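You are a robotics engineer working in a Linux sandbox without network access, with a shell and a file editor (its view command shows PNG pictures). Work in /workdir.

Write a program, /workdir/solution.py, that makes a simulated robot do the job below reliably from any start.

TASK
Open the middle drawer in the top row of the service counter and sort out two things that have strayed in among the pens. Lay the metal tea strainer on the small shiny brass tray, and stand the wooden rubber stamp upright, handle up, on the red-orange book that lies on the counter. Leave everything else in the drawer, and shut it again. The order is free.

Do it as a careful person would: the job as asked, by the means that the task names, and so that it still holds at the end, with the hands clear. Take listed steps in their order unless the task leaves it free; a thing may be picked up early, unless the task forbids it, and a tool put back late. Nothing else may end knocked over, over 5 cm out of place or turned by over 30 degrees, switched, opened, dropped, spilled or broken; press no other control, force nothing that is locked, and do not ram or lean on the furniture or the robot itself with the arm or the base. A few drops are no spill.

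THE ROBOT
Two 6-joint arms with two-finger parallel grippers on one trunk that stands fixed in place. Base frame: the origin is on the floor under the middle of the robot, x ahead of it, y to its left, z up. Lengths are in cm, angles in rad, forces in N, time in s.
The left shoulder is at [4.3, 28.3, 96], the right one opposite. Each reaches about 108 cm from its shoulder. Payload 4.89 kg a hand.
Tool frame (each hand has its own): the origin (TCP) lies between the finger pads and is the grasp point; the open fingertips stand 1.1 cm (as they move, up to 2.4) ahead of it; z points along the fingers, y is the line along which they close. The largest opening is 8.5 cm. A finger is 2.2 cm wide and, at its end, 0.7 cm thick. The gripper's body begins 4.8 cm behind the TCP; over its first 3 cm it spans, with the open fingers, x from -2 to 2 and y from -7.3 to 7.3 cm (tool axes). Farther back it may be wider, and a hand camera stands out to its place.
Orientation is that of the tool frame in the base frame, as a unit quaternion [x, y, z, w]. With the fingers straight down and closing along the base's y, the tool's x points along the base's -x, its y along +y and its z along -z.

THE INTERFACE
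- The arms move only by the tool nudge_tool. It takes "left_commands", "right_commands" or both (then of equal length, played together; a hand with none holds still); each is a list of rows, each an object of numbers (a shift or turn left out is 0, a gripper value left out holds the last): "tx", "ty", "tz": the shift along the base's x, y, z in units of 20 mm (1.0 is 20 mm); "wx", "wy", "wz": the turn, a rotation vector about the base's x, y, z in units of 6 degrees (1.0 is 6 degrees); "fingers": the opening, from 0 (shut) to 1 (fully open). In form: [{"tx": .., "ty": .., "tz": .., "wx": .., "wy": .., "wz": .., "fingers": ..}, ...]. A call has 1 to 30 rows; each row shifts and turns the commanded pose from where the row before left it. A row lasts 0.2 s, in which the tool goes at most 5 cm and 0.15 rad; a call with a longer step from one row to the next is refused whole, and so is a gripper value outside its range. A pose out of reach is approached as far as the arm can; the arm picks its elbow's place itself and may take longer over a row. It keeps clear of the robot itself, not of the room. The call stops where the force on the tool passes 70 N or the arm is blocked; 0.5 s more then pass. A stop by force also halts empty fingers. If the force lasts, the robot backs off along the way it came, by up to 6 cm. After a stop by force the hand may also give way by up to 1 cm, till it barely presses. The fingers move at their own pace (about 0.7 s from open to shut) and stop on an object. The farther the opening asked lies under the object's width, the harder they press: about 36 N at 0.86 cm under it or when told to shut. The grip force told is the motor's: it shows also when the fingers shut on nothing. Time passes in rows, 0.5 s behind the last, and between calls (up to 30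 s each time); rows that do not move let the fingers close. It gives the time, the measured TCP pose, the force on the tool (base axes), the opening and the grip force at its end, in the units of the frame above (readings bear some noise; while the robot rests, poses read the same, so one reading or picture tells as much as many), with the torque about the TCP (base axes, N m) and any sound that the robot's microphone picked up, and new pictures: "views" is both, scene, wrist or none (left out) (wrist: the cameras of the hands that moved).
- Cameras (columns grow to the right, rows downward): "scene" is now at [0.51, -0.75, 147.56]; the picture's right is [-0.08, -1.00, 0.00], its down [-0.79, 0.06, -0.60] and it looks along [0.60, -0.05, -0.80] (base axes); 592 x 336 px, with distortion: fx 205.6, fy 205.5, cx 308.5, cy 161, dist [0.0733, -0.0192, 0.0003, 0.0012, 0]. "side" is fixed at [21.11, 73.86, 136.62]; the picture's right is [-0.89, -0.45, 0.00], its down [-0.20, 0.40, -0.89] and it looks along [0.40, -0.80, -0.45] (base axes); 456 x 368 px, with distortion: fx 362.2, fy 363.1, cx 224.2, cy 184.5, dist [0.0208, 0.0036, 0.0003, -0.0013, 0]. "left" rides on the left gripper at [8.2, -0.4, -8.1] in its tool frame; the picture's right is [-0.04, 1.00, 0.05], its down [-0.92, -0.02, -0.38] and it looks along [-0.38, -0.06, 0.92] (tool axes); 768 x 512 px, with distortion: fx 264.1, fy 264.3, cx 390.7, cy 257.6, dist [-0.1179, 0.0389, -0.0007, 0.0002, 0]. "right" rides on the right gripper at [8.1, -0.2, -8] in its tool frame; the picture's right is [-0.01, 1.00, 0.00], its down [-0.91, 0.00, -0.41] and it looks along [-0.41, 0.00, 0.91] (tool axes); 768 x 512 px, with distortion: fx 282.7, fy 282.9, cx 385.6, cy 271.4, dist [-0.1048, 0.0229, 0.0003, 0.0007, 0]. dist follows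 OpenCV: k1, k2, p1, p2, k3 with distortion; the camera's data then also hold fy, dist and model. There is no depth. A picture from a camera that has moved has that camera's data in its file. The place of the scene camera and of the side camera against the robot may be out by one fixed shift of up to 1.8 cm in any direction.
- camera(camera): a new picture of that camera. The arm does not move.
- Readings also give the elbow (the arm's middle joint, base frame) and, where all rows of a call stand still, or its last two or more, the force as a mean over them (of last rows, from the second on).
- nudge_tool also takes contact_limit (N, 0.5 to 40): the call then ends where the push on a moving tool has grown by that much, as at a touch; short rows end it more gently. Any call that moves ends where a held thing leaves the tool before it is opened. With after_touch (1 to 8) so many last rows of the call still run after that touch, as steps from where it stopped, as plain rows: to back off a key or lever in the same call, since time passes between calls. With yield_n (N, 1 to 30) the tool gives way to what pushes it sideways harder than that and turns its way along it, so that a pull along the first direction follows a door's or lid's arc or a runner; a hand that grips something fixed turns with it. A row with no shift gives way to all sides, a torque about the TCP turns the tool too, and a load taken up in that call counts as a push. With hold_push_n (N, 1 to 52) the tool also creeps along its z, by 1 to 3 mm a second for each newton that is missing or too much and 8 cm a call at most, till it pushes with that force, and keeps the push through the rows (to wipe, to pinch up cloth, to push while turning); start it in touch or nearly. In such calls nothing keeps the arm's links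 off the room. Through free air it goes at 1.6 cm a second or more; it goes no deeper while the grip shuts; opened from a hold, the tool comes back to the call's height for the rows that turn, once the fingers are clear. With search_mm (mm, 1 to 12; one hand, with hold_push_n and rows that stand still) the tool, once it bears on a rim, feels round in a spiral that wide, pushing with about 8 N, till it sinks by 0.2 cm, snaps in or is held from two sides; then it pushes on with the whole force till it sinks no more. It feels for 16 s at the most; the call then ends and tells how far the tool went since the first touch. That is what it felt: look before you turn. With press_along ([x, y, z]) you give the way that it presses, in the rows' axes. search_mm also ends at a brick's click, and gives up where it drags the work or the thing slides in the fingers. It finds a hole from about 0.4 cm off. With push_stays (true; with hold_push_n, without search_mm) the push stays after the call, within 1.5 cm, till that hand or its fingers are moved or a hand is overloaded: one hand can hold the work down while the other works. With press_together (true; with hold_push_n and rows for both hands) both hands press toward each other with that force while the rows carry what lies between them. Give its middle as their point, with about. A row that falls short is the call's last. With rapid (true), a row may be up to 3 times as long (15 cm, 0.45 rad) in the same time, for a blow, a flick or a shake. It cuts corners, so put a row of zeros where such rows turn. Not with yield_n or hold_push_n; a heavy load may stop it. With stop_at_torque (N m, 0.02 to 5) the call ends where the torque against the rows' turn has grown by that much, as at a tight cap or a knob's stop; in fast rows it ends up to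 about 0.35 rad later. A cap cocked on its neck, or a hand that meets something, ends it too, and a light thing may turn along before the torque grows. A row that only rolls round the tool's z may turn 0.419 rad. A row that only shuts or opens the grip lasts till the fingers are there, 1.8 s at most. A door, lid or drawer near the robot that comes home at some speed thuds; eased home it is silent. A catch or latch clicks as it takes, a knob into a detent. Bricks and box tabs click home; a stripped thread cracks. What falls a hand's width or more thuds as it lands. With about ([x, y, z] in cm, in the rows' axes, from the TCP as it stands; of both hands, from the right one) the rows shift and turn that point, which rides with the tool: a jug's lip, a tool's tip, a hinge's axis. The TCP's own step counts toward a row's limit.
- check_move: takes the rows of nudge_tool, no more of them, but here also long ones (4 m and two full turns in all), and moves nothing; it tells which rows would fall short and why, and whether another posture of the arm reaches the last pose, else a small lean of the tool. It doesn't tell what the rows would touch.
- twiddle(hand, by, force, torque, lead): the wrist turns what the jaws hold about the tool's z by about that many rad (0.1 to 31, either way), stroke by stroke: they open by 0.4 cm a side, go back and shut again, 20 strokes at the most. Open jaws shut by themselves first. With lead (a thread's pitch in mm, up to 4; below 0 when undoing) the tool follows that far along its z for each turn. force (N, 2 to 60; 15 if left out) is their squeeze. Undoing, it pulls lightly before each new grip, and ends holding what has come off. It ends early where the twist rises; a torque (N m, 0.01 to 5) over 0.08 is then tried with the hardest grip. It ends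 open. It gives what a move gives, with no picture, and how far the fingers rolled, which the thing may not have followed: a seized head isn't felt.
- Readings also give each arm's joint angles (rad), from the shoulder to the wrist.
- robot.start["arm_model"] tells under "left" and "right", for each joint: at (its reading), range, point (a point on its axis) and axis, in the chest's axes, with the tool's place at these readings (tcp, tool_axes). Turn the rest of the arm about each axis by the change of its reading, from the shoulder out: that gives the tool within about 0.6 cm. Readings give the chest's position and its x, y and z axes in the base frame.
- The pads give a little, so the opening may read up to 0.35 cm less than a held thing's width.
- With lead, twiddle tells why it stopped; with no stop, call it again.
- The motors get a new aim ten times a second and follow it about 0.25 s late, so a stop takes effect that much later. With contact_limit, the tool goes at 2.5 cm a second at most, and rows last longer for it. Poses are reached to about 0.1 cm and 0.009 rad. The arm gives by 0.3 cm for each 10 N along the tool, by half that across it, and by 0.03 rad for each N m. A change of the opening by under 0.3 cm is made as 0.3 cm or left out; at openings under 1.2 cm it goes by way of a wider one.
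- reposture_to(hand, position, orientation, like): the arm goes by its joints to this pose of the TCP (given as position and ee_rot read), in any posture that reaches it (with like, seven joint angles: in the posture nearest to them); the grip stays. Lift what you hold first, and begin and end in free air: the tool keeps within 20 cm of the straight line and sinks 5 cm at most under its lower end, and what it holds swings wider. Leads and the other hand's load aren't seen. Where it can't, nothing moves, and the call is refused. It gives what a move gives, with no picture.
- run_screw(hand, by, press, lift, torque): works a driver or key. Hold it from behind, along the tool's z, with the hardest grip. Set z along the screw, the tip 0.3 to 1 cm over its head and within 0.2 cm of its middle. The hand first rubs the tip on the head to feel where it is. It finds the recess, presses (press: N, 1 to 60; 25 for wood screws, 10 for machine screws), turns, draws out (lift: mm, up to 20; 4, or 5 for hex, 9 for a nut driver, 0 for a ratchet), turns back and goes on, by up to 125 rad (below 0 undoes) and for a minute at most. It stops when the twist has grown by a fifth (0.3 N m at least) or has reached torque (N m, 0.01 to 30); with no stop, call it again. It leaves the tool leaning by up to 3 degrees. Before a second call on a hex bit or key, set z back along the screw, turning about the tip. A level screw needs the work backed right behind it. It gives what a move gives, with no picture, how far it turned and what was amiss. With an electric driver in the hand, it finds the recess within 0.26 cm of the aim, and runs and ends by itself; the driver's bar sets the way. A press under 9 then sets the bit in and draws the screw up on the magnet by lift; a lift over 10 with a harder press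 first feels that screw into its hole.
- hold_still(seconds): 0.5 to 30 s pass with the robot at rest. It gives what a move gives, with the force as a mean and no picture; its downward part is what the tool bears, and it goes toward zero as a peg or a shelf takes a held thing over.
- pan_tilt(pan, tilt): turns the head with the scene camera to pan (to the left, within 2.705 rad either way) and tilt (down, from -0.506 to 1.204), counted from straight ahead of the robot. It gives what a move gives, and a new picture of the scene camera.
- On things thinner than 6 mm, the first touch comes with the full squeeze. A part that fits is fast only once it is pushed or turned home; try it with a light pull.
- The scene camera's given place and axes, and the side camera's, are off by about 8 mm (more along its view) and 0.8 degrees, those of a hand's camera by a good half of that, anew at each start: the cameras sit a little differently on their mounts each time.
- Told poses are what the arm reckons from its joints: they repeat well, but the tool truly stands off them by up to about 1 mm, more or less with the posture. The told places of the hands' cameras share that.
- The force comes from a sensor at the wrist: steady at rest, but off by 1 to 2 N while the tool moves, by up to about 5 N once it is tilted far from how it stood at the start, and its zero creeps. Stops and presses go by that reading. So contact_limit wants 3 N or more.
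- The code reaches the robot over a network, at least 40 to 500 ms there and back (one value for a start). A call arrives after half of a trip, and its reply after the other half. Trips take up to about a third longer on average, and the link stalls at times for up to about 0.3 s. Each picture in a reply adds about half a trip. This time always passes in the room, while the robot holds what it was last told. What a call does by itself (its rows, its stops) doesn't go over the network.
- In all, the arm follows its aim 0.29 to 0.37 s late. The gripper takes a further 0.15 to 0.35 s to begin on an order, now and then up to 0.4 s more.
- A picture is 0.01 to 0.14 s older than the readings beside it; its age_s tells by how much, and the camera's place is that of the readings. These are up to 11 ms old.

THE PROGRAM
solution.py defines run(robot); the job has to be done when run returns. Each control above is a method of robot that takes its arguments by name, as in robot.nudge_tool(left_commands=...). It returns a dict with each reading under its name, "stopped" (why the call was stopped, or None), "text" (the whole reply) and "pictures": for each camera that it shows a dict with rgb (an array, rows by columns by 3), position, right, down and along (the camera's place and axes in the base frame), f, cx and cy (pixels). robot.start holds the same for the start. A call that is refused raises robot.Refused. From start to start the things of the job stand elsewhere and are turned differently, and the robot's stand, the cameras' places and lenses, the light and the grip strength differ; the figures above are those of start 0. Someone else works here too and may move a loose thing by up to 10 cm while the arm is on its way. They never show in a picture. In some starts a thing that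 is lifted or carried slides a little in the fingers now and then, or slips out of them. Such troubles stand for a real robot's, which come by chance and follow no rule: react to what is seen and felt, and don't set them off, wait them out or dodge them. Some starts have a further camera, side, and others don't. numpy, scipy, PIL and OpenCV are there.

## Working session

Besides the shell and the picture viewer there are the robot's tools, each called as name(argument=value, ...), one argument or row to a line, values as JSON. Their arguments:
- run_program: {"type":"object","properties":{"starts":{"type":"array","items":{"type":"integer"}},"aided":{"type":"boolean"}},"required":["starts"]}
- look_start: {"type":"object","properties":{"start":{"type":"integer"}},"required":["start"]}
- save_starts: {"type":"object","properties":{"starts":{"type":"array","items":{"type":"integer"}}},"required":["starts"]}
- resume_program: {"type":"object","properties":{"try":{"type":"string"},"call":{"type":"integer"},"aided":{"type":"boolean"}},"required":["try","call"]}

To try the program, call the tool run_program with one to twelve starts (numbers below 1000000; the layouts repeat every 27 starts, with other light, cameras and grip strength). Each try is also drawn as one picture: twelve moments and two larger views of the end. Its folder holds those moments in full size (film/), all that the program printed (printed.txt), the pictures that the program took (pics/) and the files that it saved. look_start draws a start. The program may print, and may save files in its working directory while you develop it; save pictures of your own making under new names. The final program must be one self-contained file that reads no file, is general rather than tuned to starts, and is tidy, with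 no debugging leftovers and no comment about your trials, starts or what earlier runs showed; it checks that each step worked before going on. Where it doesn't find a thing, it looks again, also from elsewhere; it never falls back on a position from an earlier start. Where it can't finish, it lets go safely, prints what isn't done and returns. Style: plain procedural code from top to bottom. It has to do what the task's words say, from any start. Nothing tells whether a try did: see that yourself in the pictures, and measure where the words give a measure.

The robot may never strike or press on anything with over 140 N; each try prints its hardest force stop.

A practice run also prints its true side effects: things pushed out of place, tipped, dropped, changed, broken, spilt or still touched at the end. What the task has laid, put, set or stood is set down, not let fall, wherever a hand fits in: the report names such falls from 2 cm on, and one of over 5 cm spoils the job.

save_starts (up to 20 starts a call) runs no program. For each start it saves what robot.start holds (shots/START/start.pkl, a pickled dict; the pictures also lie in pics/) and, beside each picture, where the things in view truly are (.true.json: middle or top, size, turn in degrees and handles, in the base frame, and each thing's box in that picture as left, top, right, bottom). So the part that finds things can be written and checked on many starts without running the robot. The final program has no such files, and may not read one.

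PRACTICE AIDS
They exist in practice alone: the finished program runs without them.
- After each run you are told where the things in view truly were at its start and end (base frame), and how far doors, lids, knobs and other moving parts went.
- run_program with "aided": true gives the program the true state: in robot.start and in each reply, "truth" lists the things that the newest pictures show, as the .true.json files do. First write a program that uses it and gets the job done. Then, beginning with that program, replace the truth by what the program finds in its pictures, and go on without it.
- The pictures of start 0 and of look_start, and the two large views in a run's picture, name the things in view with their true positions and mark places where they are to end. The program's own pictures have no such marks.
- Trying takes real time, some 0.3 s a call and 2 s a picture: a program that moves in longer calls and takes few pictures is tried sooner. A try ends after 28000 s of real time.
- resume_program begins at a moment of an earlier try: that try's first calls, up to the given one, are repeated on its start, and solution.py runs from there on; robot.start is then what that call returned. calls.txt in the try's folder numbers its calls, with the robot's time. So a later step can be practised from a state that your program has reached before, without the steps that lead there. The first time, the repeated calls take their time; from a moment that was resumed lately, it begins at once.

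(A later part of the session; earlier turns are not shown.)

```bash
cd /workdir; mkdir -p dev; cat > dev/sum.py <<'E'
import pickle,json,glob,sys,os
import numpy as np, cv2
S=sorted(int(s) for s in os.listdir('shots'))
for s in S:
    d=pickle.load(open(f'shots/{s}/start.pkl','rb'))
    T={}
    for f in glob.glob(f'shots/{s}/pics/*.true.json'):
        for t in json.load(open(f))['things']: T[t['name']]=t
    print(s,list(d['pictures']),d['left_position'],d['right_position'],d['head pan, tilt'],d['chest position'], d['left_ee_rot'])
    for t in T.values():
        t=dict(t); t.pop('box',None); print('    ',t)
E
python3 dev/sum.py
```

```text
0 ['scene', 'right', 'left', 'side'] [51.15, 22.85, 112.03] [53.56, -16.62, 116.19] [-0.082, 0.923] [-0.01, -0.0, 95.99] [0.0, 1.0, 0.0, 0.0]
     {'name': 'middle top drawer', 'centre': [90.3, 0.8, 61.7], 'handles': [[67.3, 1.0, 68.9]], 'moves': 'slides', 'axis': [-1.0, 0.01, 0.0], 'now': 0.0, 'shut_open': [0.0, 40.0]}
     {'name': 'book', 'centre': [97.3, 17.7, 85.8], 'size': [2.3, 13.9, 21.0], 'yaw': -81.0, 'tilt': 90, 'foot_top_z': [84.6, 86.9]}
     {'name': 'brass tray', 'top': [97.1, -18.6, 85.0], 'size': [21.4, 13.4], 'yaw': -47.0}
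1 ['scene', 'right', 'left', 'side'] [54.4, 13.67, 112.25] [48.74, -34.3, 108.49] [-0.374, 0.958] [-0.0, -0.0, 96.0] [0.0, 1.0, 0.0, 0.0]
     {'name': 'middle top drawer', 'centre': [80.3, -12.1, 61.7], 'handles': [[57.4, -10.8, 68.9]], 'moves': 'slides', 'axis': [-1.0, 0.06, 0.0], 'now': 0.0, 'shut_open': [0.0, 40.0]}
     {'name': 'book', 'centre': [89.0, 5.8, 85.7], 'size': [2.3, 13.9, 21.0], 'yaw': -110.0, 'tilt': 90, 'foot_top_z': [84.6, 86.9]}
     {'name': 'brass tray', 'centre': [79.5, -30.4, 85.3], 'size': [22.0, 14.0, 1.4], 'yaw': 37.0, 'tilt': 0, 'foot_top_z': [84.6, 86.0]}
     {'name': 'cover of slow sundays', 'centre': [89.0, 5.7, 87.0], 'handles': [[86.8, -0.3, 87.0]], 'moves': 'turns', 'axis': [-0.94, 0.34, 0.0], 'pivot': [91.2, 11.9, 87.0], 'now': -0.0, 'shut_open': [0.0, 178.0]}
2 ['scene', 'right', 'left', 'side'] [61.91, 29.64, 106.31] [50.27, -24.72, 112.46] [0.117, 0.951] [0.01, -0.02, 96.0] [-0.001, 1.0, 0.0, 0.001]
     {'name': 'middle top drawer', 'centre': [82.8, 7.1, 61.5], 'handles': [[60.0, 4.4, 68.6]], 'moves': 'slides', 'axis': [-0.99, -0.12, 0.0], 'now': 0.0, 'shut_open': [0.0, 40.0]}
     {'name': 'book', 'centre': [88.3, 28.5, 85.5], 'size': [2.3, 13.9, 21.0], 'yaw': -76.0, 'tilt': 90, 'foot_top_z': [84.3, 86.6]}
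     {'name': 'brass tray', 'centre': [82.9, -24.0, 85.0], 'size': [22.0, 14.0, 1.4], 'yaw': 67.0, 'tilt': 0, 'foot_top_z': [84.3, 85.7]}
     {'name': 'cover of slow sundays', 'centre': [88.4, 28.3, 86.8], 'handles': [[90.0, 22.1, 86.8]], 'moves': 'turns', 'axis': [-0.97, -0.25, 0.0], 'pivot': [86.7, 34.8, 86.8], 'now': -0.0, 'shut_open': [0.0, 178.0]}
3 ['scene', 'right', 'left', 'side'] [55.83, 25.7, 105.76] [60.42, -24.98, 109.09] [0.028, 0.916] [-0.0, -0.01, 96.0] [0.0, 1.0, 0.0, 0.0]
     {'name': 'middle top drawer', 'centre': [81.3, 3.7, 61.6], 'handles': [[58.3, 2.8, 68.7]], 'moves': 'slides', 'axis': [-1.0, -0.04, 0.0], 'now': 0.0, 'shut_open': [0.0, 40.0]}
     {'name': 'book', 'centre': [87.3, 22.6, 85.6], 'size': [2.3, 13.9, 21.0], 'yaw': -98.0, 'tilt': 90, 'foot_top_z': [84.4, 86.7]}
     {'name': 'brass tray', 'centre': [77.3, -5.3, 85.1], 'size': [22.0, 14.0, 1.4], 'yaw': 116.0, 'tilt': 0, 'foot_top_z': [84.4, 85.8]}
     {'name': 'cover of slow sundays', 'centre': [87.2, 22.4, 86.9], 'handles': [[86.4, 16.1, 86.9]], 'moves': 'turns', 'axis': [-0.99, 0.13, 0.0], 'pivot': [88.1, 29.0, 86.9], 'now': -0.0, 'shut_open': [0.0, 178.0]}
4 ['scene', 'right', 'left', 'side'] [68.22, 37.12, 108.23] [54.03, -14.82, 115.06] [0.262, 0.93] [-0.01, 0.0, 96.01] [0.001, 1.0, 0.0, -0.001]
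     {'name': 'middle top drawer', 'centre': [85.4, 2.3, 63.1], 'handles': [[62.4, 1.2, 70.3]], 'moves': 'slides', 'axis': [-1.0, -0.04, 0.0], 'now': 3.41, 'shut_open': [0.0, 40.0]}
     {'name': 'book', 'centre': [95.3, 19.4, 87.1], 'size': [2.3, 13.9, 21.0], 'yaw': -72.0, 'tilt': 90, 'foot_top_z': [86.0, 88.3]}
     {'name': 'tea strainer', 'centre': [79.5, -11.3, 61.8], 'size': [18.4, 6.5, 4.7], 'yaw': -4.0, 'tilt': 3, 'foot_top_z': [59.2, 64.3], 'handles': [[75.5, -11.1, 60.8]]}
     {'name': 'brass tray', 'centre': [80.5, -5.1, 86.7], 'size': [22.0, 14.0, 1.4], 'yaw': -51.0, 'tilt': 0, 'foot_top_z': [86.0, 87.4]}
     {'name': 'cover of slow sundays', 'centre': [95.4, 19.2, 88.4], 'handles': [[97.3, 13.2, 88.4]], 'moves': 'turns', 'axis': [-0.95, -0.3, 0.0], 'pivot': [93.3, 25.6, 88.4], 'now': -0.0, 'shut_open': [0.0, 178.0]}
5 ['scene', 'right', 'left', 'side'] [59.67, 24.22, 106.7] [48.31, -28.48, 108.97] [-0.351, 0.819] [-0.0, 0.01, 96.01] [0.0, 1.0, 0.0, 0.0]
     {'name': 'middle top drawer', 'centre': [77.4, -4.9, 61.8], 'handles': [[54.4, -4.8, 69.0]], 'moves': 'slides', 'axis': [-1.0, 0.01, 0.0], 'now': 7.16, 'shut_open': [0.0, 40.0]}
     {'name': 'rubber stamp', 'centre': [66.8, -0.5, 62.0], 'size': [6.2, 3.0, 7.8], 'yaw': 23.0, 'tilt': 0, 'foot_top_z': [58.1, 65.9]}
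     {'name': 'book', 'centre': [91.2, 13.7, 85.8], 'size': [2.3, 13.9, 21.0], 'yaw': -103.0, 'tilt': 90, 'foot_top_z': [84.7, 87.0]}
     {'name': 'brass tray', 'centre': [81.3, -11.4, 85.4], 'size': [22.0, 14.0, 1.4], 'yaw': 156.0, 'tilt': 0, 'foot_top_z': [84.7, 86.1]}
     {'name': 'cover of slow sundays', 'centre': [91.2, 13.6, 87.1], 'handles': [[89.8, 7.4, 87.1]], 'moves': 'turns', 'axis': [-0.98, 0.22, 0.0], 'pivot': [92.6, 20.1, 87.1], 'now': -0.0, 'shut_open': [0.0, 178.0]}
6 ['scene', 'right', 'left', 'side'] [56.77, 43.19, 112.66] [47.2, -4.24, 111.93] [-0.094, 0.675] [0.0, -0.0, 95.99] [0.001, 1.0, 0.001, 0.0]
     {'name': 'middle top drawer', 'centre': [95.6, 22.7, 62.8], 'handles': [[72.6, 23.0, 70.0]], 'moves': 'slides', 'axis': [-1.0, 0.02, 0.0], 'now': 0.0, 'shut_open': [0.0, 40.0]}
     {'name': 'book', 'centre': [105.7, 39.4, 86.8], 'size': [2.3, 13.9, 21.0], 'yaw': -91.0, 'tilt': 90, 'foot_top_z': [85.7, 88.0]}
     {'name': 'brass tray', 'top': [95.5, -15.2, 86.1], 'size': [21.4, 13.4], 'yaw': -76.0}
7 ['scene', 'right', 'left', 'side'] [53.47, 16.85, 109.48] [62.74, -23.41, 109.37] [-0.065, 0.888] [-0.0, 0.01, 96.0] [-0.001, 1.0, 0.0, -0.001]
     {'name': 'middle top drawer', 'centre': [83.7, 1.5, 62.8], 'handles': [[60.7, 0.4, 69.9]], 'moves': 'slides', 'axis': [-1.0, -0.05, 0.0], 'now': 5.42, 'shut_open': [0.0, 40.0]}
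     {'name': 'rubber stamp', 'centre': [81.8, -4.3, 62.9], 'size': [6.2, 3.0, 7.8], 'yaw': 1.0, 'tilt': 0, 'foot_top_z': [59.0, 66.8]}
     {'name': 'book', 'centre': [96.7, 19.1, 86.8], 'size': [2.3, 13.9, 21.0], 'yaw': -88.0, 'tilt': 90, 'foot_top_z': [85.6, 87.9]}
     {'name': 'brass tray', 'top': [97.8, -1.1, 86.0], 'size': [21.4, 13.4], 'yaw': 162.0}
8 ['scene', 'right', 'left', 'side'] [38.05, -7.45, 112.24] [42.11, -54.64, 105.65] [-0.457, 0.817] [0.0, 0.02, 96.0] [0.0, 1.0, -0.001, 0.0]
     {'name': 'middle top drawer', 'centre': [93.0, -42.1, 61.3], 'handles': [[70.0, -41.9, 68.5]], 'moves': 'slides', 'axis': [-1.0, 0.01, 0.0], 'now': 5.95, 'shut_open': [0.0, 40.0]}
     {'name': 'book', 'centre': [108.2, -22.3, 85.3], 'size': [2.3, 13.9, 21.0], 'yaw': -96.0, 'tilt': 90, 'foot_top_z': [84.2, 86.5]}
     {'name': 'brass tray', 'top': [96.2, -79.8, 84.6], 'size': [21.4, 13.4], 'yaw': 152.0}
9 ['scene', 'right', 'left', 'side'] [52.73, 19.09, 112.47] [51.03, -23.17, 116.27] [-0.206, 0.778] [0.01, 0.0, 96.01] [0.0, 1.0, 0.0, 0.0]
     {'name': 'middle top drawer', 'centre': [88.5, 2.0, 62.2], 'handles': [[65.6, 0.3, 69.4]], 'moves': 'slides', 'axis': [-1.0, -0.08, 0.0], 'now': 0.0, 'shut_open': [0.0, 40.0]}
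     {'name': 'book', 'centre': [95.4, 20.9, 86.2], 'size': [2.3, 13.9, 21.0], 'yaw': -88.0, 'tilt': 90, 'foot_top_z': [85.1, 87.4]}
     {'name': 'brass tray', 'top': [84.1, -4.8, 85.5], 'size': [21.4, 13.4], 'yaw': 140.0}
10 ['scene', 'right', 'left', 'side'] [54.43, 13.25, 106.09] [58.88, -26.53, 112.66] [-0.176, 0.709] [-0.0, 0.0, 96.0] [0.0, 1.0, 0.0, 0.0]
     {'name': 'middle top drawer', 'centre': [84.7, -10.5, 62.5], 'handles': [[67.0, 4.1, 69.7]], 'moves': 'slides', 'axis': [-0.77, 0.64, 0.0], 'now': 3.33, 'shut_open': [0.0, 40.0]}
     {'name': 'rubber stamp', 'centre': [78.9, -13.3, 62.7], 'size': [6.2, 3.0, 7.8], 'yaw': -56.0, 'tilt': 0, 'foot_top_z': [58.8, 66.6]}
     {'name': 'book', 'centre': [104.0, -3.5, 86.5], 'size': [2.3, 13.9, 21.0], 'yaw': -117.0, 'tilt': 90, 'foot_top_z': [85.4, 87.7]}
     {'name': 'brass tray', 'centre': [65.9, -38.7, 86.1], 'size': [22.0, 14.0, 1.4], 'yaw': -106.0, 'tilt': 0, 'foot_top_z': [85.4, 86.8]}
11 ['scene', 'right', 'left', 'side'] [55.74, 5.16, 109.73] [51.4, -38.94, 109.19] [-0.01, 0.759] [0.01, 0.0, 96.0] [0.0, 1.0, 0.0, 0.0]
     {'name': 'middle top drawer', 'centre': [81.7, -13.9, 62.2], 'handles': [[58.8, -11.1, 69.4]], 'moves': 'slides', 'axis': [-0.99, 0.12, 0.0], 'now': 5.7, 'shut_open': [0.0, 40.0]}
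     {'name': 'book', 'centre': [98.5, 0.4, 86.2], 'size': [2.3, 13.9, 21.0], 'yaw': -86.0, 'tilt': 90, 'foot_top_z': [85.1, 87.4]}
     {'name': 'tea strainer', 'centre': [78.5, -33.2, 60.9], 'size': [18.4, 6.5, 4.7], 'yaw': 163.0, 'tilt': 0, 'foot_top_z': [58.5, 63.2], 'handles': [[82.3, -34.4, 59.9]]}
     {'name': 'brass tray', 'centre': [80.3, -45.4, 85.8], 'size': [22.0, 14.0, 1.4], 'yaw': 170.0, 'tilt': 0, 'foot_top_z': [85.1, 86.5]}
12 ['scene', 'right', 'left', 'side'] [61.85, 29.13, 106.78] [50.9, -23.41, 110.99] [-0.094, 0.78] [0.0, 0.01, 96.01] [0.001, 1.0, 0.0, 0.001]
     {'name': 'middle top drawer', 'centre': [85.3, 4.1, 61.3], 'handles': [[62.4, 2.1, 68.5]], 'moves': 'slides', 'axis': [-1.0, -0.08, 0.0], 'now': 0.0, 'shut_open': [0.0, 40.0]}
     {'name': 'book', 'centre': [90.0, 23.8, 85.3], 'size': [2.3, 13.9, 21.0], 'yaw': -70.0, 'tilt': 90, 'foot_top_z': [84.2, 86.5]}
     {'name': 'brass tray', 'centre': [80.3, -16.2, 84.9], 'size': [22.0, 14.0, 1.4], 'yaw': -172.0, 'tilt': 0, 'foot_top_z': [84.2, 85.6]}
     {'name': 'cover of slow sundays', 'centre': [90.0, 23.6, 86.6], 'handles': [[92.2, 17.7, 86.6]], 'moves': 'turns', 'axis': [-0.94, -0.34, 0.0], 'pivot': [87.7, 29.9, 86.6], 'now': -0.0, 'shut_open': [0.0, 178.0]}
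13 ['scene', 'right', 'left', 'side'] [51.93, 21.21, 117.17] [64.46, -30.66, 107.71] [-0.22, 0.798] [-0.0, 0.0, 96.01] [-0.001, 1.0, -0.001, 0.001]
     {'name': 'middle top drawer', 'centre': [83.8, 2.2, 62.6], 'handles': [[61.0, -0.6, 69.7]], 'moves': 'slides', 'axis': [-0.99, -0.12, 0.0], 'now': 0.0, 'shut_open': [0.0, 40.0]}
     {'name': 'book', 'centre': [87.9, 23.1, 86.6], 'size': [2.3, 13.9, 21.0], 'yaw': -88.0, 'tilt': 90, 'foot_top_z': [85.4, 87.7]}
     {'name': 'brass tray', 'centre': [76.9, -22.7, 86.1], 'size': [22.0, 14.0, 1.4], 'yaw': -25.0, 'tilt': 0, 'foot_top_z': [85.4, 86.8]}
14 ['scene', 'right', 'left', 'side'] [57.46, 33.19, 109.46] [54.68, -12.36, 114.63] [0.0, 0.918] [0.01, -0.0, 96.01] [0.0, 1.0, 0.0, -0.001]
     {'name': 'middle top drawer', 'centre': [78.7, 9.0, 61.3], 'handles': [[55.8, 6.6, 68.5]], 'moves': 'slides', 'axis': [-0.99, -0.1, 0.0], 'now': 7.73, 'shut_open': [0.0, 40.0]}
     {'name': 'rubber stamp', 'centre': [83.4, 16.7, 61.5], 'size': [6.2, 3.0, 7.8], 'yaw': -140.0, 'tilt': 0, 'foot_top_z': [57.6, 65.4]}
     {'name': 'book', 'centre': [93.4, 27.7, 85.4], 'size': [2.3, 13.9, 21.0], 'yaw': -78.0, 'tilt': 90, 'foot_top_z': [84.2, 86.5]}
     {'name': 'tea strainer', 'centre': [85.2, -1.2, 60.0], 'size': [18.4, 6.5, 4.7], 'yaw': -177.0, 'tilt': 0, 'foot_top_z': [57.6, 62.3], 'handles': [[89.2, -1.0, 59.0]]}
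     {'name': 'brass tray', 'centre': [80.3, -8.6, 84.9], 'size': [22.0, 14.0, 1.4], 'yaw': 6.0, 'tilt': 0, 'foot_top_z': [84.2, 85.6]}
     {'name': 'cover of slow sundays', 'centre': [93.5, 27.5, 86.7], 'handles': [[94.8, 21.3, 86.7]], 'moves': 'turns', 'axis': [-0.98, -0.21, 0.0], 'pivot': [92.1, 34.0, 86.7], 'now': -0.0, 'shut_open': [0.0, 178.0]}
15 ['scene', 'right', 'left', 'side'] [54.19, 14.31, 107.76] [55.51, -44.27, 111.62] [0.04, 0.822] [0.01, 0.01, 96.02] [0.0, 1.0, 0.0, 0.0]
     {'name': 'middle top drawer', 'centre': [86.9, -15.1, 61.2], 'handles': [[64.0, -13.2, 68.3]], 'moves': 'slides', 'axis': [-1.0, 0.08, 0.0], 'now': 0.0, 'shut_open': [0.0, 40.0]}
     {'name': 'book', 'centre': [98.2, 0.3, 85.2], 'size': [2.3, 13.9, 21.0], 'yaw': -86.0, 'tilt': 90, 'foot_top_z': [84.0, 86.3]}
     {'name': 'brass tray', 'centre': [80.0, -32.2, 84.7], 'size': [22.0, 14.0, 1.4], 'yaw': -31.0, 'tilt': 0, 'foot_top_z': [84.0, 85.4]}
16 ['scene', 'right', 'left', 'side'] [51.23, 22.7, 115.11] [55.92, -24.2, 111.54] [-0.148, 0.927] [-0.0, -0.0, 96.0] [0.0, 1.0, 0.0, 0.001]
     {'name': 'middle top drawer', 'centre': [82.2, 1.6, 61.9], 'handles': [[59.2, 0.4, 69.1]], 'moves': 'slides', 'axis': [-1.0, -0.05, 0.0], 'now': 0.0, 'shut_open': [0.0, 40.0]}
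     {'name': 'book', 'centre': [87.7, 20.5, 85.9], 'size': [2.3, 13.9, 21.0], 'yaw': -99.0, 'tilt': 90, 'foot_top_z': [84.8, 87.1]}
     {'name': 'brass tray', 'top': [90.6, -3.2, 85.2], 'size': [21.4, 13.4], 'yaw': -48.0}
17 ['scene', 'right', 'left', 'side'] [54.37, 13.7, 115.55] [57.81, -27.72, 111.61] [-0.272, 0.937] [0.01, -0.0, 96.02] [0.0, 1.0, 0.0, 0.0]
     {'name': 'middle top drawer', 'centre': [87.6, -4.2, 61.3], 'handles': [[64.7, -4.3, 68.5]], 'moves': 'slides', 'axis': [-1.0, -0.01, 0.0], 'now': 0.0, 'shut_open': [0.0, 40.0]}
     {'name': 'book', 'centre': [93.9, 14.7, 85.3], 'size': [2.3, 13.9, 21.0], 'yaw': -91.0, 'tilt': 90, 'foot_top_z': [84.2, 86.5]}
     {'name': 'brass tray', 'centre': [82.9, -15.9, 84.9], 'size': [22.0, 14.0, 1.4], 'yaw': -49.0, 'tilt': 0, 'foot_top_z': [84.2, 85.6]}
18 ['scene', 'right', 'left', 'side'] [57.79, 32.2, 110.15] [51.79, -21.4, 109.29] [0.302, 0.829] [-0.01, -0.0, 96.0] [-0.001, 1.0, 0.0, 0.001]
     {'name': 'middle top drawer', 'centre': [85.9, 8.2, 62.3], 'handles': [[63.0, 6.1, 69.5]], 'moves': 'slides', 'axis': [-1.0, -0.09, 0.0], 'now': 0.0, 'shut_open': [0.0, 40.0]}
     {'name': 'book', 'centre': [91.1, 27.6, 86.3], 'size': [2.3, 13.9, 21.0], 'yaw': -68.0, 'tilt': 90, 'foot_top_z': [85.2, 87.5]}
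     {'name': 'brass tray', 'top': [93.9, -1.7, 85.6], 'size': [21.4, 13.4], 'yaw': 161.0}
     {'name': 'cover of slow sundays', 'centre': [91.1, 27.5, 87.6], 'handles': [[93.5, 21.5, 87.6]], 'moves': 'turns', 'axis': [-0.93, -0.37, 0.0], 'pivot': [88.6, 33.7, 87.6], 'now': -0.0, 'shut_open': [0.0, 178.0]}
19 ['scene', 'right', 'left', 'side'] [60.13, 14.36, 109.14] [46.65, -37.9, 111.98] [-0.155, 0.974] [-0.01, 0.02, 96.01] [0.0, 1.0, 0.0, 0.001]
     {'name': 'middle top drawer', 'centre': [74.0, -10.3, 62.2], 'handles': [[51.2, -7.6, 69.3]], 'moves': 'slides', 'axis': [-0.99, 0.11, 0.0], 'now': 4.67, 'shut_open': [0.0, 40.0]}
     {'name': 'rubber stamp', 'centre': [64.2, -13.0, 62.3], 'size': [6.2, 3.0, 7.8], 'yaw': 37.0, 'tilt': 0, 'foot_top_z': [58.4, 66.2]}
     {'name': 'book', 'centre': [89.8, 9.7, 86.2], 'size': [2.3, 13.9, 21.0], 'yaw': -100.0, 'tilt': 90, 'foot_top_z': [85.0, 87.3]}
     {'name': 'tea strainer', 'centre': [79.9, -23.0, 60.8], 'size': [18.4, 6.5, 4.7], 'yaw': 59.0, 'tilt': 0, 'foot_top_z': [58.4, 63.2], 'handles': [[77.9, -26.5, 59.9]]}
     {'name': 'brass tray', 'centre': [78.9, -44.5, 85.7], 'size': [22.0, 14.0, 1.4], 'yaw': 105.0, 'tilt': 0, 'foot_top_z': [85.0, 86.4]}
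     {'name': 'cover of slow sundays', 'centre': [89.8, 9.5, 87.5], 'handles': [[88.6, 3.3, 87.5]], 'moves': 'turns', 'axis': [-0.98, 0.18, 0.0], 'pivot': [91.0, 16.1, 87.5], 'now': -0.0, 'shut_open': [0.0, 178.0]}
20 ['scene', 'right', 'left', 'side'] [54.11, 14.64, 113.2] [52.75, -33.98, 112.36] [-0.168, 0.876] [-0.0, 0.0, 95.99] [0.0, 1.0, 0.0, 0.0]
     {'name': 'middle top drawer', 'centre': [88.2, -6.8, 61.8], 'handles': [[65.2, -6.8, 68.9]], 'moves': 'slides', 'axis': [-1.0, 0.0, 0.0], 'now': 0.0, 'shut_open': [0.0, 40.0]}
     {'name': 'book', 'centre': [95.7, 11.2, 85.8], 'size': [2.3, 13.9, 21.0], 'yaw': -71.0, 'tilt': 90, 'foot_top_z': [84.6, 86.9]}
     {'name': 'brass tray', 'centre': [86.2, -29.5, 85.3], 'size': [22.0, 14.0, 1.4], 'yaw': 19.0, 'tilt': 0, 'foot_top_z': [84.6, 86.0]}
21 ['scene', 'right', 'left', 'side'] [49.42, 26.44, 114.29] [57.46, -23.18, 115.06] [-0.124, 0.908] [-0.01, -0.01, 96.02] [0.0, 1.0, 0.0, 0.0]
     {'name': 'middle top drawer', 'centre': [80.6, 6.6, 62.6], 'handles': [[57.7, 4.5, 69.8]], 'moves': 'slides', 'axis': [-1.0, -0.09, 0.0], 'now': 2.87, 'shut_open': [0.0, 40.0]}
     {'name': 'book', 'centre': [91.1, 29.2, 86.6], 'size': [2.3, 13.9, 21.0], 'yaw': -75.0, 'tilt': 90, 'foot_top_z': [85.5, 87.8]}
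     {'name': 'brass tray', 'top': [94.2, -2.4, 85.9], 'size': [21.4, 13.4], 'yaw': -43.0}
22 ['scene', 'right', 'left', 'side'] [54.92, 11.14, 107.09] [64.47, -29.68, 106.99] [0.033, 0.801] [-0.0, -0.0, 95.99] [0.0, 1.0, 0.0, 0.0]
     {'name': 'middle top drawer', 'centre': [84.6, -5.9, 63.0], 'handles': [[61.7, -6.6, 70.1]], 'moves': 'slides', 'axis': [-1.0, -0.03, 0.0], 'now': 4.14, 'shut_open': [0.0, 40.0]}
     {'name': 'book', 'centre': [97.0, 11.0, 87.0], 'size': [2.3, 13.9, 21.0], 'yaw': -93.0, 'tilt': 90, 'foot_top_z': [85.8, 88.1]}
     {'name': 'brass tray', 'centre': [87.5, -37.6, 86.5], 'size': [22.0, 14.0, 1.4], 'yaw': 117.0, 'tilt': 0, 'foot_top_z': [85.8, 87.2]}
23 ['scene', 'right', 'left', 'side'] [49.01, 27.2, 113.75] [65.62, -26.32, 107.58] [-0.246, 0.915] [-0.01, -0.0, 96.0] [0.001, 1.0, 0.0, 0.0]
     {'name': 'middle top drawer', 'centre': [83.3, 2.5, 62.6], 'handles': [[60.4, 3.4, 69.8]], 'moves': 'slides', 'axis': [-1.0, 0.04, 0.0], 'now': 0.0, 'shut_open': [0.0, 40.0]}
     {'name': 'book', 'centre': [91.8, 22.0, 86.7], 'size': [2.3, 13.9, 21.0], 'yaw': -84.0, 'tilt': 90, 'foot_top_z': [85.5, 87.8]}
     {'name': 'brass tray', 'centre': [73.7, -9.8, 86.2], 'size': [22.0, 14.0, 1.4], 'yaw': 160.0, 'tilt': 0, 'foot_top_z': [85.5, 86.9]}
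24 ['scene', 'right', 'left', 'side'] [55.19, 26.98, 110.57] [54.02, -29.94, 115.23] [0.255, 0.866] [-0.01, -0.0, 96.0] [0.0, 1.0, 0.0, -0.001]
     {'name': 'middle top drawer', 'centre': [85.6, -4.2, 63.0], 'handles': [[62.6, -5.1, 70.2]], 'moves': 'slides', 'axis': [-1.0, -0.04, 0.0], 'now': 0.0, 'shut_open': [0.0, 40.0]}
     {'name': 'book', 'centre': [91.7, 14.7, 87.0], 'size': [2.3, 13.9, 21.0], 'yaw': -94.0, 'tilt': 90, 'foot_top_z': [85.9, 88.2]}
     {'name': 'brass tray', 'top': [97.8, -14.1, 86.3], 'size': [21.4, 13.4], 'yaw': 97.0}
     {'name': 'cover of slow sundays', 'centre': [91.7, 14.5, 88.3], 'handles': [[91.2, 8.2, 88.3]], 'moves': 'turns', 'axis': [-1.0, 0.07, 0.0], 'pivot': [92.2, 21.2, 88.3], 'now': -0.0, 'shut_open': [0.0, 178.0]}
25 ['scene', 'right', 'left', 'side'] [55.23, 9.5, 107.72] [49.24, -26.76, 113.61] [0.166, 0.895] [-0.0, 0.02, 96.02] [0.001, 1.0, 0.0, 0.0]
     {'name': 'middle top drawer', 'centre': [82.3, -10.4, 62.8], 'handles': [[59.4, -9.1, 69.9]], 'moves': 'slides', 'axis': [-1.0, 0.06, 0.0], 'now': 0.0, 'shut_open': [0.0, 40.0]}
     {'name': 'book', 'centre': [91.1, 5.5, 86.8], 'size': [2.3, 13.9, 21.0], 'yaw': -99.0, 'tilt': 90, 'foot_top_z': [85.6, 87.9]}
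     {'name': 'brass tray', 'top': [88.7, -24.9, 86.0], 'size': [21.4, 13.4], 'yaw': -84.0}
     {'name': 'cover of slow sundays', 'centre': [91.0, 5.3, 88.1], 'handles': [[90.1, -1.0, 88.1]], 'moves': 'turns', 'axis': [-0.99, 0.15, 0.0], 'pivot': [92.0, 11.9, 88.1], 'now': -0.0, 'shut_open': [0.0, 178.0]}
26 ['scene', 'right', 'left', 'side'] [52.75, 18.89, 115.85] [60.26, -24.62, 110.85] [0.169, 0.895] [0.01, 0.0, 95.99] [0.0, 1.0, 0.0, 0.0]
     {'name': 'middle top drawer', 'centre': [81.6, 3.9, 61.5], 'handles': [[58.8, 1.4, 68.7]], 'moves': 'slides', 'axis': [-0.99, -0.11, 0.0], 'now': 6.96, 'shut_open': [0.0, 40.0]}
     {'name': 'book', 'centre': [93.1, 23.6, 85.5], 'size': [2.3, 13.9, 21.0], 'yaw': -100.0, 'tilt': 90, 'foot_top_z': [84.4, 86.7]}
     {'name': 'tea strainer', 'centre': [73.1, -10.9, 60.2], 'size': [18.4, 6.5, 4.7], 'yaw': 92.0, 'tilt': 0, 'foot_top_z': [57.8, 62.5], 'handles': [[73.2, -15.0, 59.2]]}
     {'name': 'brass tray', 'centre': [92.7, -14.3, 85.1], 'size': [22.0, 14.0, 1.4], 'yaw': 116.0, 'tilt': 0, 'foot_top_z': [84.4, 85.8]}
27 ['scene', 'right', 'left', 'side'] [52.08, 20.59, 116.24] [59.81, -23.07, 110.34] [0.026, 0.869] [-0.01, 0.0, 96.0] [0.001, 1.0, 0.0, -0.001]
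     {'name': 'middle top drawer', 'centre': [90.3, 0.8, 61.7], 'handles': [[67.3, 1.0, 68.9]], 'moves': 'slides', 'axis': [-1.0, 0.01, 0.0], 'now': 0.0, 'shut_open': [0.0, 40.0]}
     {'name': 'book', 'centre': [97.3, 17.7, 85.8], 'size': [2.3, 13.9, 21.0], 'yaw': -81.0, 'tilt': 90, 'foot_top_z': [84.6, 86.9]}
     {'name': 'brass tray', 'top': [97.1, -18.6, 85.0], 'size': [21.4, 13.4], 'yaw': -47.0}
28 ['scene', 'right', 'left', 'side'] [55.52, 7.75, 109.03] [62.62, -34.71, 113.22] [0.047, 0.836] [0.02, -0.01, 96.0] [0.0, 1.0, 0.0, 0.0]
     {'name': 'middle top drawer', 'centre': [80.3, -12.1, 61.7], 'handles': [[57.4, -10.8, 68.9]], 'moves': 'slides', 'axis': [-1.0, 0.06, 0.0], 'now': 0.0, 'shut_open': [0.0, 40.0]}
     {'name': 'book', 'centre': [89.0, 5.8, 85.7], 'size': [2.3, 13.9, 21.0], 'yaw': -110.0, 'tilt': 90, 'foot_top_z': [84.6, 86.9]}
     {'name': 'brass tray', 'centre': [79.5, -30.4, 85.3], 'size': [22.0, 14.0, 1.4], 'yaw': 37.0, 'tilt': 0, 'foot_top_z': [84.6, 86.0]}
     {'name': 'cover of slow sundays', 'centre': [89.0, 5.7, 87.0], 'handles': [[86.8, -0.3, 87.0]], 'moves': 'turns', 'axis': [-0.94, 0.34, 0.0], 'pivot': [91.2, 11.9, 87.0], 'now': -0.0, 'shut_open': [0.0, 178.0]}
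29 ['scene', 'right', 'left', 'side'] [50.69, 23.95, 113.71] [53.05, -18.24, 109.84] [0.0, 0.843] [-0.01, 0.01, 96.0] [-0.001, 1.0, 0.0, 0.0]
     {'name': 'middle top drawer', 'centre': [82.8, 7.1, 61.5], 'handles': [[60.0, 4.4, 68.6]], 'moves': 'slides', 'axis': [-0.99, -0.12, 0.0], 'now': 0.0, 'shut_open': [0.0, 40.0]}
     {'name': 'book', 'centre': [88.3, 28.5, 85.5], 'size': [2.3, 13.9, 21.0], 'yaw': -76.0, 'tilt': 90, 'foot_top_z': [84.3, 86.6]}
     {'name': 'brass tray', 'centre': [82.9, -24.0, 85.0], 'size': [22.0, 14.0, 1.4], 'yaw': 67.0, 'tilt': 0, 'foot_top_z': [84.3, 85.7]}
30 ['scene', 'right', 'left', 'side'] [53.47, 32.4, 111.67] [53.57, -16.53, 108.49] [-0.155, 0.841] [-0.01, 0.0, 95.99] [0.001, 1.0, 0.0, -0.001]
     {'name': 'middle top drawer', 'centre': [81.3, 3.7, 61.6], 'handles': [[58.3, 2.8, 68.7]], 'moves': 'slides', 'axis': [-1.0, -0.04, 0.0], 'now': 0.0, 'shut_open': [0.0, 40.0]}
     {'name': 'book', 'centre': [87.3, 22.6, 85.6], 'size': [2.3, 13.9, 21.0], 'yaw': -98.0, 'tilt': 90, 'foot_top_z': [84.4, 86.7]}
     {'name': 'brass tray', 'centre': [77.3, -5.3, 85.1], 'size': [22.0, 14.0, 1.4], 'yaw': 116.0, 'tilt': 0, 'foot_top_z': [84.4, 85.8]}
     {'name': 'cover of slow sundays', 'centre': [87.2, 22.4, 86.9], 'handles': [[86.4, 16.1, 86.9]], 'moves': 'turns', 'axis': [-0.99, 0.13, 0.0], 'pivot': [88.1, 29.0, 86.9], 'now': -0.0, 'shut_open': [0.0, 178.0]}
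31 ['scene', 'right', 'left', 'side'] [49.64, 26.0, 111.01] [52.17, -20.41, 107.66] [-0.023, 0.897] [0.01, 0.02, 95.99] [0.0, 1.0, 0.0, 0.0]
     {'name': 'middle top drawer', 'centre': [85.4, 2.3, 63.1], 'handles': [[62.4, 1.2, 70.3]], 'moves': 'slides', 'axis': [-1.0, -0.04, 0.0], 'now': 3.41, 'shut_open': [0.0, 40.0]}
     {'name': 'book', 'centre': [95.3, 19.4, 87.1], 'size': [2.3, 13.9, 21.0], 'yaw': -72.0, 'tilt': 90, 'foot_top_z': [86.0, 88.3]}
     {'name': 'tea strainer', 'centre': [79.5, -11.3, 61.8], 'size': [18.4, 6.5, 4.7], 'yaw': -4.0, 'tilt': 3, 'foot_top_z': [59.2, 64.3], 'handles': [[75.5, -11.1, 60.8]]}
     {'name': 'brass tray', 'centre': [80.5, -5.1, 86.7], 'size': [22.0, 14.0, 1.4], 'yaw': -51.0, 'tilt': 0, 'foot_top_z': [86.0, 87.4]}
32 ['scene', 'right', 'left', 'side'] [63.75, 17.58, 108.41] [54.93, -34.37, 109.75] [-0.014, 0.918] [0.01, -0.0, 96.0] [0.0, 1.0, 0.0, 0.0]
     {'name': 'middle top drawer', 'centre': [77.4, -4.9, 61.8], 'handles': [[54.4, -4.8, 69.0]], 'moves': 'slides', 'axis': [-1.0, 0.01, 0.0], 'now': 7.16, 'shut_open': [0.0, 40.0]}
     {'name': 'rubber stamp', 'centre': [66.8, -0.5, 62.0], 'size': [6.2, 3.0, 7.8], 'yaw': 23.0, 'tilt': 0, 'foot_top_z': [58.1, 65.9]}
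     {'name': 'book', 'centre': [91.2, 13.7, 85.8], 'size': [2.3, 13.9, 21.0], 'yaw': -103.0, 'tilt': 90, 'foot_top_z': [84.7, 87.0]}
     {'name': 'brass tray', 'centre': [81.3, -11.4, 85.4], 'size': [22.0, 14.0, 1.4], 'yaw': 156.0, 'tilt': 0, 'foot_top_z': [84.7, 86.1]}
     {'name': 'cover of slow sundays', 'centre': [91.2, 13.6, 87.1], 'handles': [[89.8, 7.4, 87.1]], 'moves': 'turns', 'axis': [-0.98, 0.22, 0.0], 'pivot': [92.6, 20.1, 87.1], 'now': -0.0, 'shut_open': [0.0, 178.0]}
33 ['scene', 'right', 'left', 'side'] [58.25, 54.58, 109.46] [46.71, -8.42, 113.79] [0.065, 0.799] [-0.01, -0.01, 96.01] [0.0, 1.0, -0.001, -0.001]
     {'name': 'middle top drawer', 'centre': [95.6, 22.7, 62.8], 'handles': [[72.6, 23.0, 70.0]], 'moves': 'slides', 'axis': [-1.0, 0.02, 0.0], 'now': 0.0, 'shut_open': [0.0, 40.0]}
     {'name': 'book', 'centre': [105.7, 39.4, 86.8], 'size': [2.3, 13.9, 21.0], 'yaw': -91.0, 'tilt': 90, 'foot_top_z': [85.7, 88.0]}
     {'name': 'brass tray', 'top': [95.5, -15.2, 86.1], 'size': [21.4, 13.4], 'yaw': -76.0}
34 ['scene', 'right', 'left', 'side'] [61.58, 26.43, 109.86] [49.69, -25.86, 110.42] [0.056, 0.757] [0.0, 0.0, 96.01] [0.0, 1.0, 0.0, 0.0]
     {'name': 'middle top drawer', 'centre': [83.7, 1.5, 62.8], 'handles': [[60.7, 0.4, 69.9]], 'moves': 'slides', 'axis': [-1.0, -0.05, 0.0], 'now': 5.42, 'shut_open': [0.0, 40.0]}
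     {'name': 'rubber stamp', 'centre': [81.8, -4.3, 62.9], 'size': [6.2, 3.0, 7.8], 'yaw': 1.0, 'tilt': 0, 'foot_top_z': [59.0, 66.8]}
     {'name': 'book', 'centre': [96.7, 19.1, 86.8], 'size': [2.3, 13.9, 21.0], 'yaw': -88.0, 'tilt': 90, 'foot_top_z': [85.6, 87.9]}
     {'name': 'brass tray', 'top': [97.8, -1.1, 86.0], 'size': [21.4, 13.4], 'yaw': 162.0}
     {'name': 'cover of slow sundays', 'centre': [96.7, 18.9, 88.1], 'handles': [[96.9, 12.5, 88.1]], 'moves': 'turns', 'axis': [-1.0, -0.03, 0.0], 'pivot': [96.5, 25.6, 88.1], 'now': -0.0, 'shut_open': [0.0, 178.0]}
35 ['scene', 'right', 'left', 'side'] [46.9, -7.15, 106.3] [39.05, -51.17, 105.62] [-0.661, 0.654] [0.0, -0.01, 96.0] [0.0, 1.0, 0.0, 0.0]
     {'name': 'middle top drawer', 'centre': [93.0, -42.1, 61.3], 'handles': [[70.0, -41.9, 68.5]], 'moves': 'slides', 'axis': [-1.0, 0.01, 0.0], 'now': 5.95, 'shut_open': [0.0, 40.0]}
     {'name': 'book', 'centre': [108.2, -22.3, 85.3], 'size': [2.3, 13.9, 21.0], 'yaw': -96.0, 'tilt': 90, 'foot_top_z': [84.2, 86.5]}
     {'name': 'brass tray', 'top': [96.2, -79.8, 84.6], 'size': [21.4, 13.4], 'yaw': 152.0}
36 ['scene', 'right', 'left', 'side'] [50.98, 23.28, 110.04] [59.12, -21.01, 112.35] [0.333, 0.941] [-0.02, -0.01, 95.99] [0.0, 1.0, 0.0, 0.0]
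     {'name': 'middle top drawer', 'centre': [88.5, 2.0, 62.2], 'handles': [[65.6, 0.3, 69.4]], 'moves': 'slides', 'axis': [-1.0, -0.08, 0.0], 'now': 0.0, 'shut_open': [0.0, 40.0]}
     {'name': 'book', 'centre': [95.4, 20.9, 86.2], 'size': [2.3, 13.9, 21.0], 'yaw': -88.0, 'tilt': 90, 'foot_top_z': [85.1, 87.4]}
     {'name': 'brass tray', 'centre': [84.1, -4.8, 85.8], 'size': [22.0, 14.0, 1.4], 'yaw': 140.0, 'tilt': 0, 'foot_top_z': [85.1, 86.5]}
37 ['scene', 'right', 'left', 'side'] [52.47, 19.71, 114.05] [58.88, -32.97, 108.76] [-0.288, 0.897] [0.0, 0.02, 96.0] [0.0, 1.0, 0.0, 0.0]
     {'name': 'middle top drawer', 'centre': [84.7, -10.5, 62.5], 'handles': [[67.0, 4.1, 69.7]], 'moves': 'slides', 'axis': [-0.77, 0.64, 0.0], 'now': 3.33, 'shut_open': [0.0, 40.0]}
     {'name': 'rubber stamp', 'centre': [78.9, -13.3, 62.7], 'size': [6.2, 3.0, 7.8], 'yaw': -56.0, 'tilt': 0, 'foot_top_z': [58.8, 66.6]}
     {'name': 'book', 'centre': [104.0, -3.5, 86.5], 'size': [2.3, 13.9, 21.0], 'yaw': -117.0, 'tilt': 90, 'foot_top_z': [85.4, 87.7]}
     {'name': 'brass tray', 'centre': [65.9, -38.7, 86.1], 'size': [22.0, 14.0, 1.4], 'yaw': -106.0, 'tilt': 0, 'foot_top_z': [85.4, 86.8]}
     {'name': 'teacup', 'centre': [81.7, -58.7, 89.1], 'size': [11.2, 8.6, 6.2], 'yaw': -160.0, 'tilt': 0, 'foot_top_z': [86.0, 92.2], 'handles': [[76.8, -60.5, 90.0]]}
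     {'name': 'loan card', 'centre': [90.3, -45.3, 85.4], 'size': [12.7, 7.6, 0.0], 'yaw': -139.0, 'tilt': 0, 'foot_top_z': [85.4, 85.4]}
38 ['scene', 'right', 'left', 'side'] [54.48, 13.13, 114.8] [61.69, -47.75, 110.11] [-0.183, 0.724] [-0.01, -0.01, 95.99] [0.001, 1.0, 0.0, 0.001]
     {'name': 'middle top drawer', 'centre': [81.6, -14.0, 62.2], 'handles': [[58.8, -11.2, 69.4]], 'moves': 'slides', 'axis': [-0.99, 0.12, 0.0], 'now': 5.7, 'shut_open': [0.0, 40.0]}
     {'name': 'book', 'centre': [98.5, 0.4, 86.2], 'size': [2.3, 13.9, 21.0], 'yaw': -86.0, 'tilt': 90, 'foot_top_z': [85.1, 87.4]}
     {'name': 'tea strainer', 'centre': [78.5, -33.2, 60.9], 'size': [18.4, 6.5, 4.7], 'yaw': 163.0, 'tilt': 0, 'foot_top_z': [58.5, 63.2], 'handles': [[82.3, -34.4, 59.9]]}
     {'name': 'brass tray', 'centre': [80.3, -45.5, 85.8], 'size': [22.0, 14.0, 1.4], 'yaw': 170.0, 'tilt': 0, 'foot_top_z': [85.1, 86.5]}
39 ['scene', 'right', 'left', 'side'] [52.36, 19.96, 112.78] [58.05, -24.79, 106.76] [0.227, 0.822] [0.01, 0.0, 96.01] [0.0, 1.0, 0.0, 0.0]
     {'name': 'middle top drawer', 'centre': [85.3, 4.1, 61.3], 'handles': [[62.4, 2.1, 68.5]], 'moves': 'slides', 'axis': [-1.0, -0.08, 0.0], 'now': 0.0, 'shut_open': [0.0, 40.0]}
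     {'name': 'book', 'centre': [90.0, 23.8, 85.3], 'size': [2.3, 13.9, 21.0], 'yaw': -70.0, 'tilt': 90, 'foot_top_z': [84.2, 86.5]}
     {'name': 'brass tray', 'centre': [80.3, -16.2, 84.9], 'size': [22.0, 14.0, 1.4], 'yaw': -172.0, 'tilt': 0, 'foot_top_z': [84.2, 85.6]}
```

```bash
cd /workdir; cat > dev/mont.py <<'E'
import sys, cv2, numpy as np
def mont(files, cols, out, scale=1.0, labels=None, crop=None):
    ims=[]
    for i,f in enumerate(files):
        im=cv2.imread(f) if isinstance(f,str) else f.copy()
        if crop: im=im[crop[1]:crop[3],crop[0]:crop[2]]
        if scale!=1: im=cv2.resize(im,None,fx=scale,fy=scale,interpolation=cv2.INTER_AREA if scale<1 else cv2.INTER_CUBIC)
        im=np.ascontiguousarray(im)
        if labels is not None:
            cv2.putText(im,str(labels[i]),(4,18),0,0.6,(0,0,0),3);cv2.putText(im,str(labels[i]),(4,18),0,0.6,(255,255,255),1)
        ims.append(im)
    h=max(i.shape[0] for i in ims); w=max(i.shape[1] for i in ims)
    rows=(len(ims)+cols-1)//cols
    M=np.zeros((rows*h,cols*w,3),np.uint8)
    for i,im in enumerate(ims):
        r,c=divmod(i,cols); M[r*h:r*h+im.shape[0],c*w:c*w+im.shape[1]]=im
    cv2.imwrite(out,M)
E
cd /workdir; python3 -c "
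import sys; sys.path.insert(0,'dev')
from mont import mont
for k,R in enumerate([range(0,9),range(9,18),range(18,27)]):
    mont([f'shots/{s}/pics/000_scene.png' for s in R],3,f'dev/m{k}.png',labels=list(R))
"
```

```text
(no output)
```

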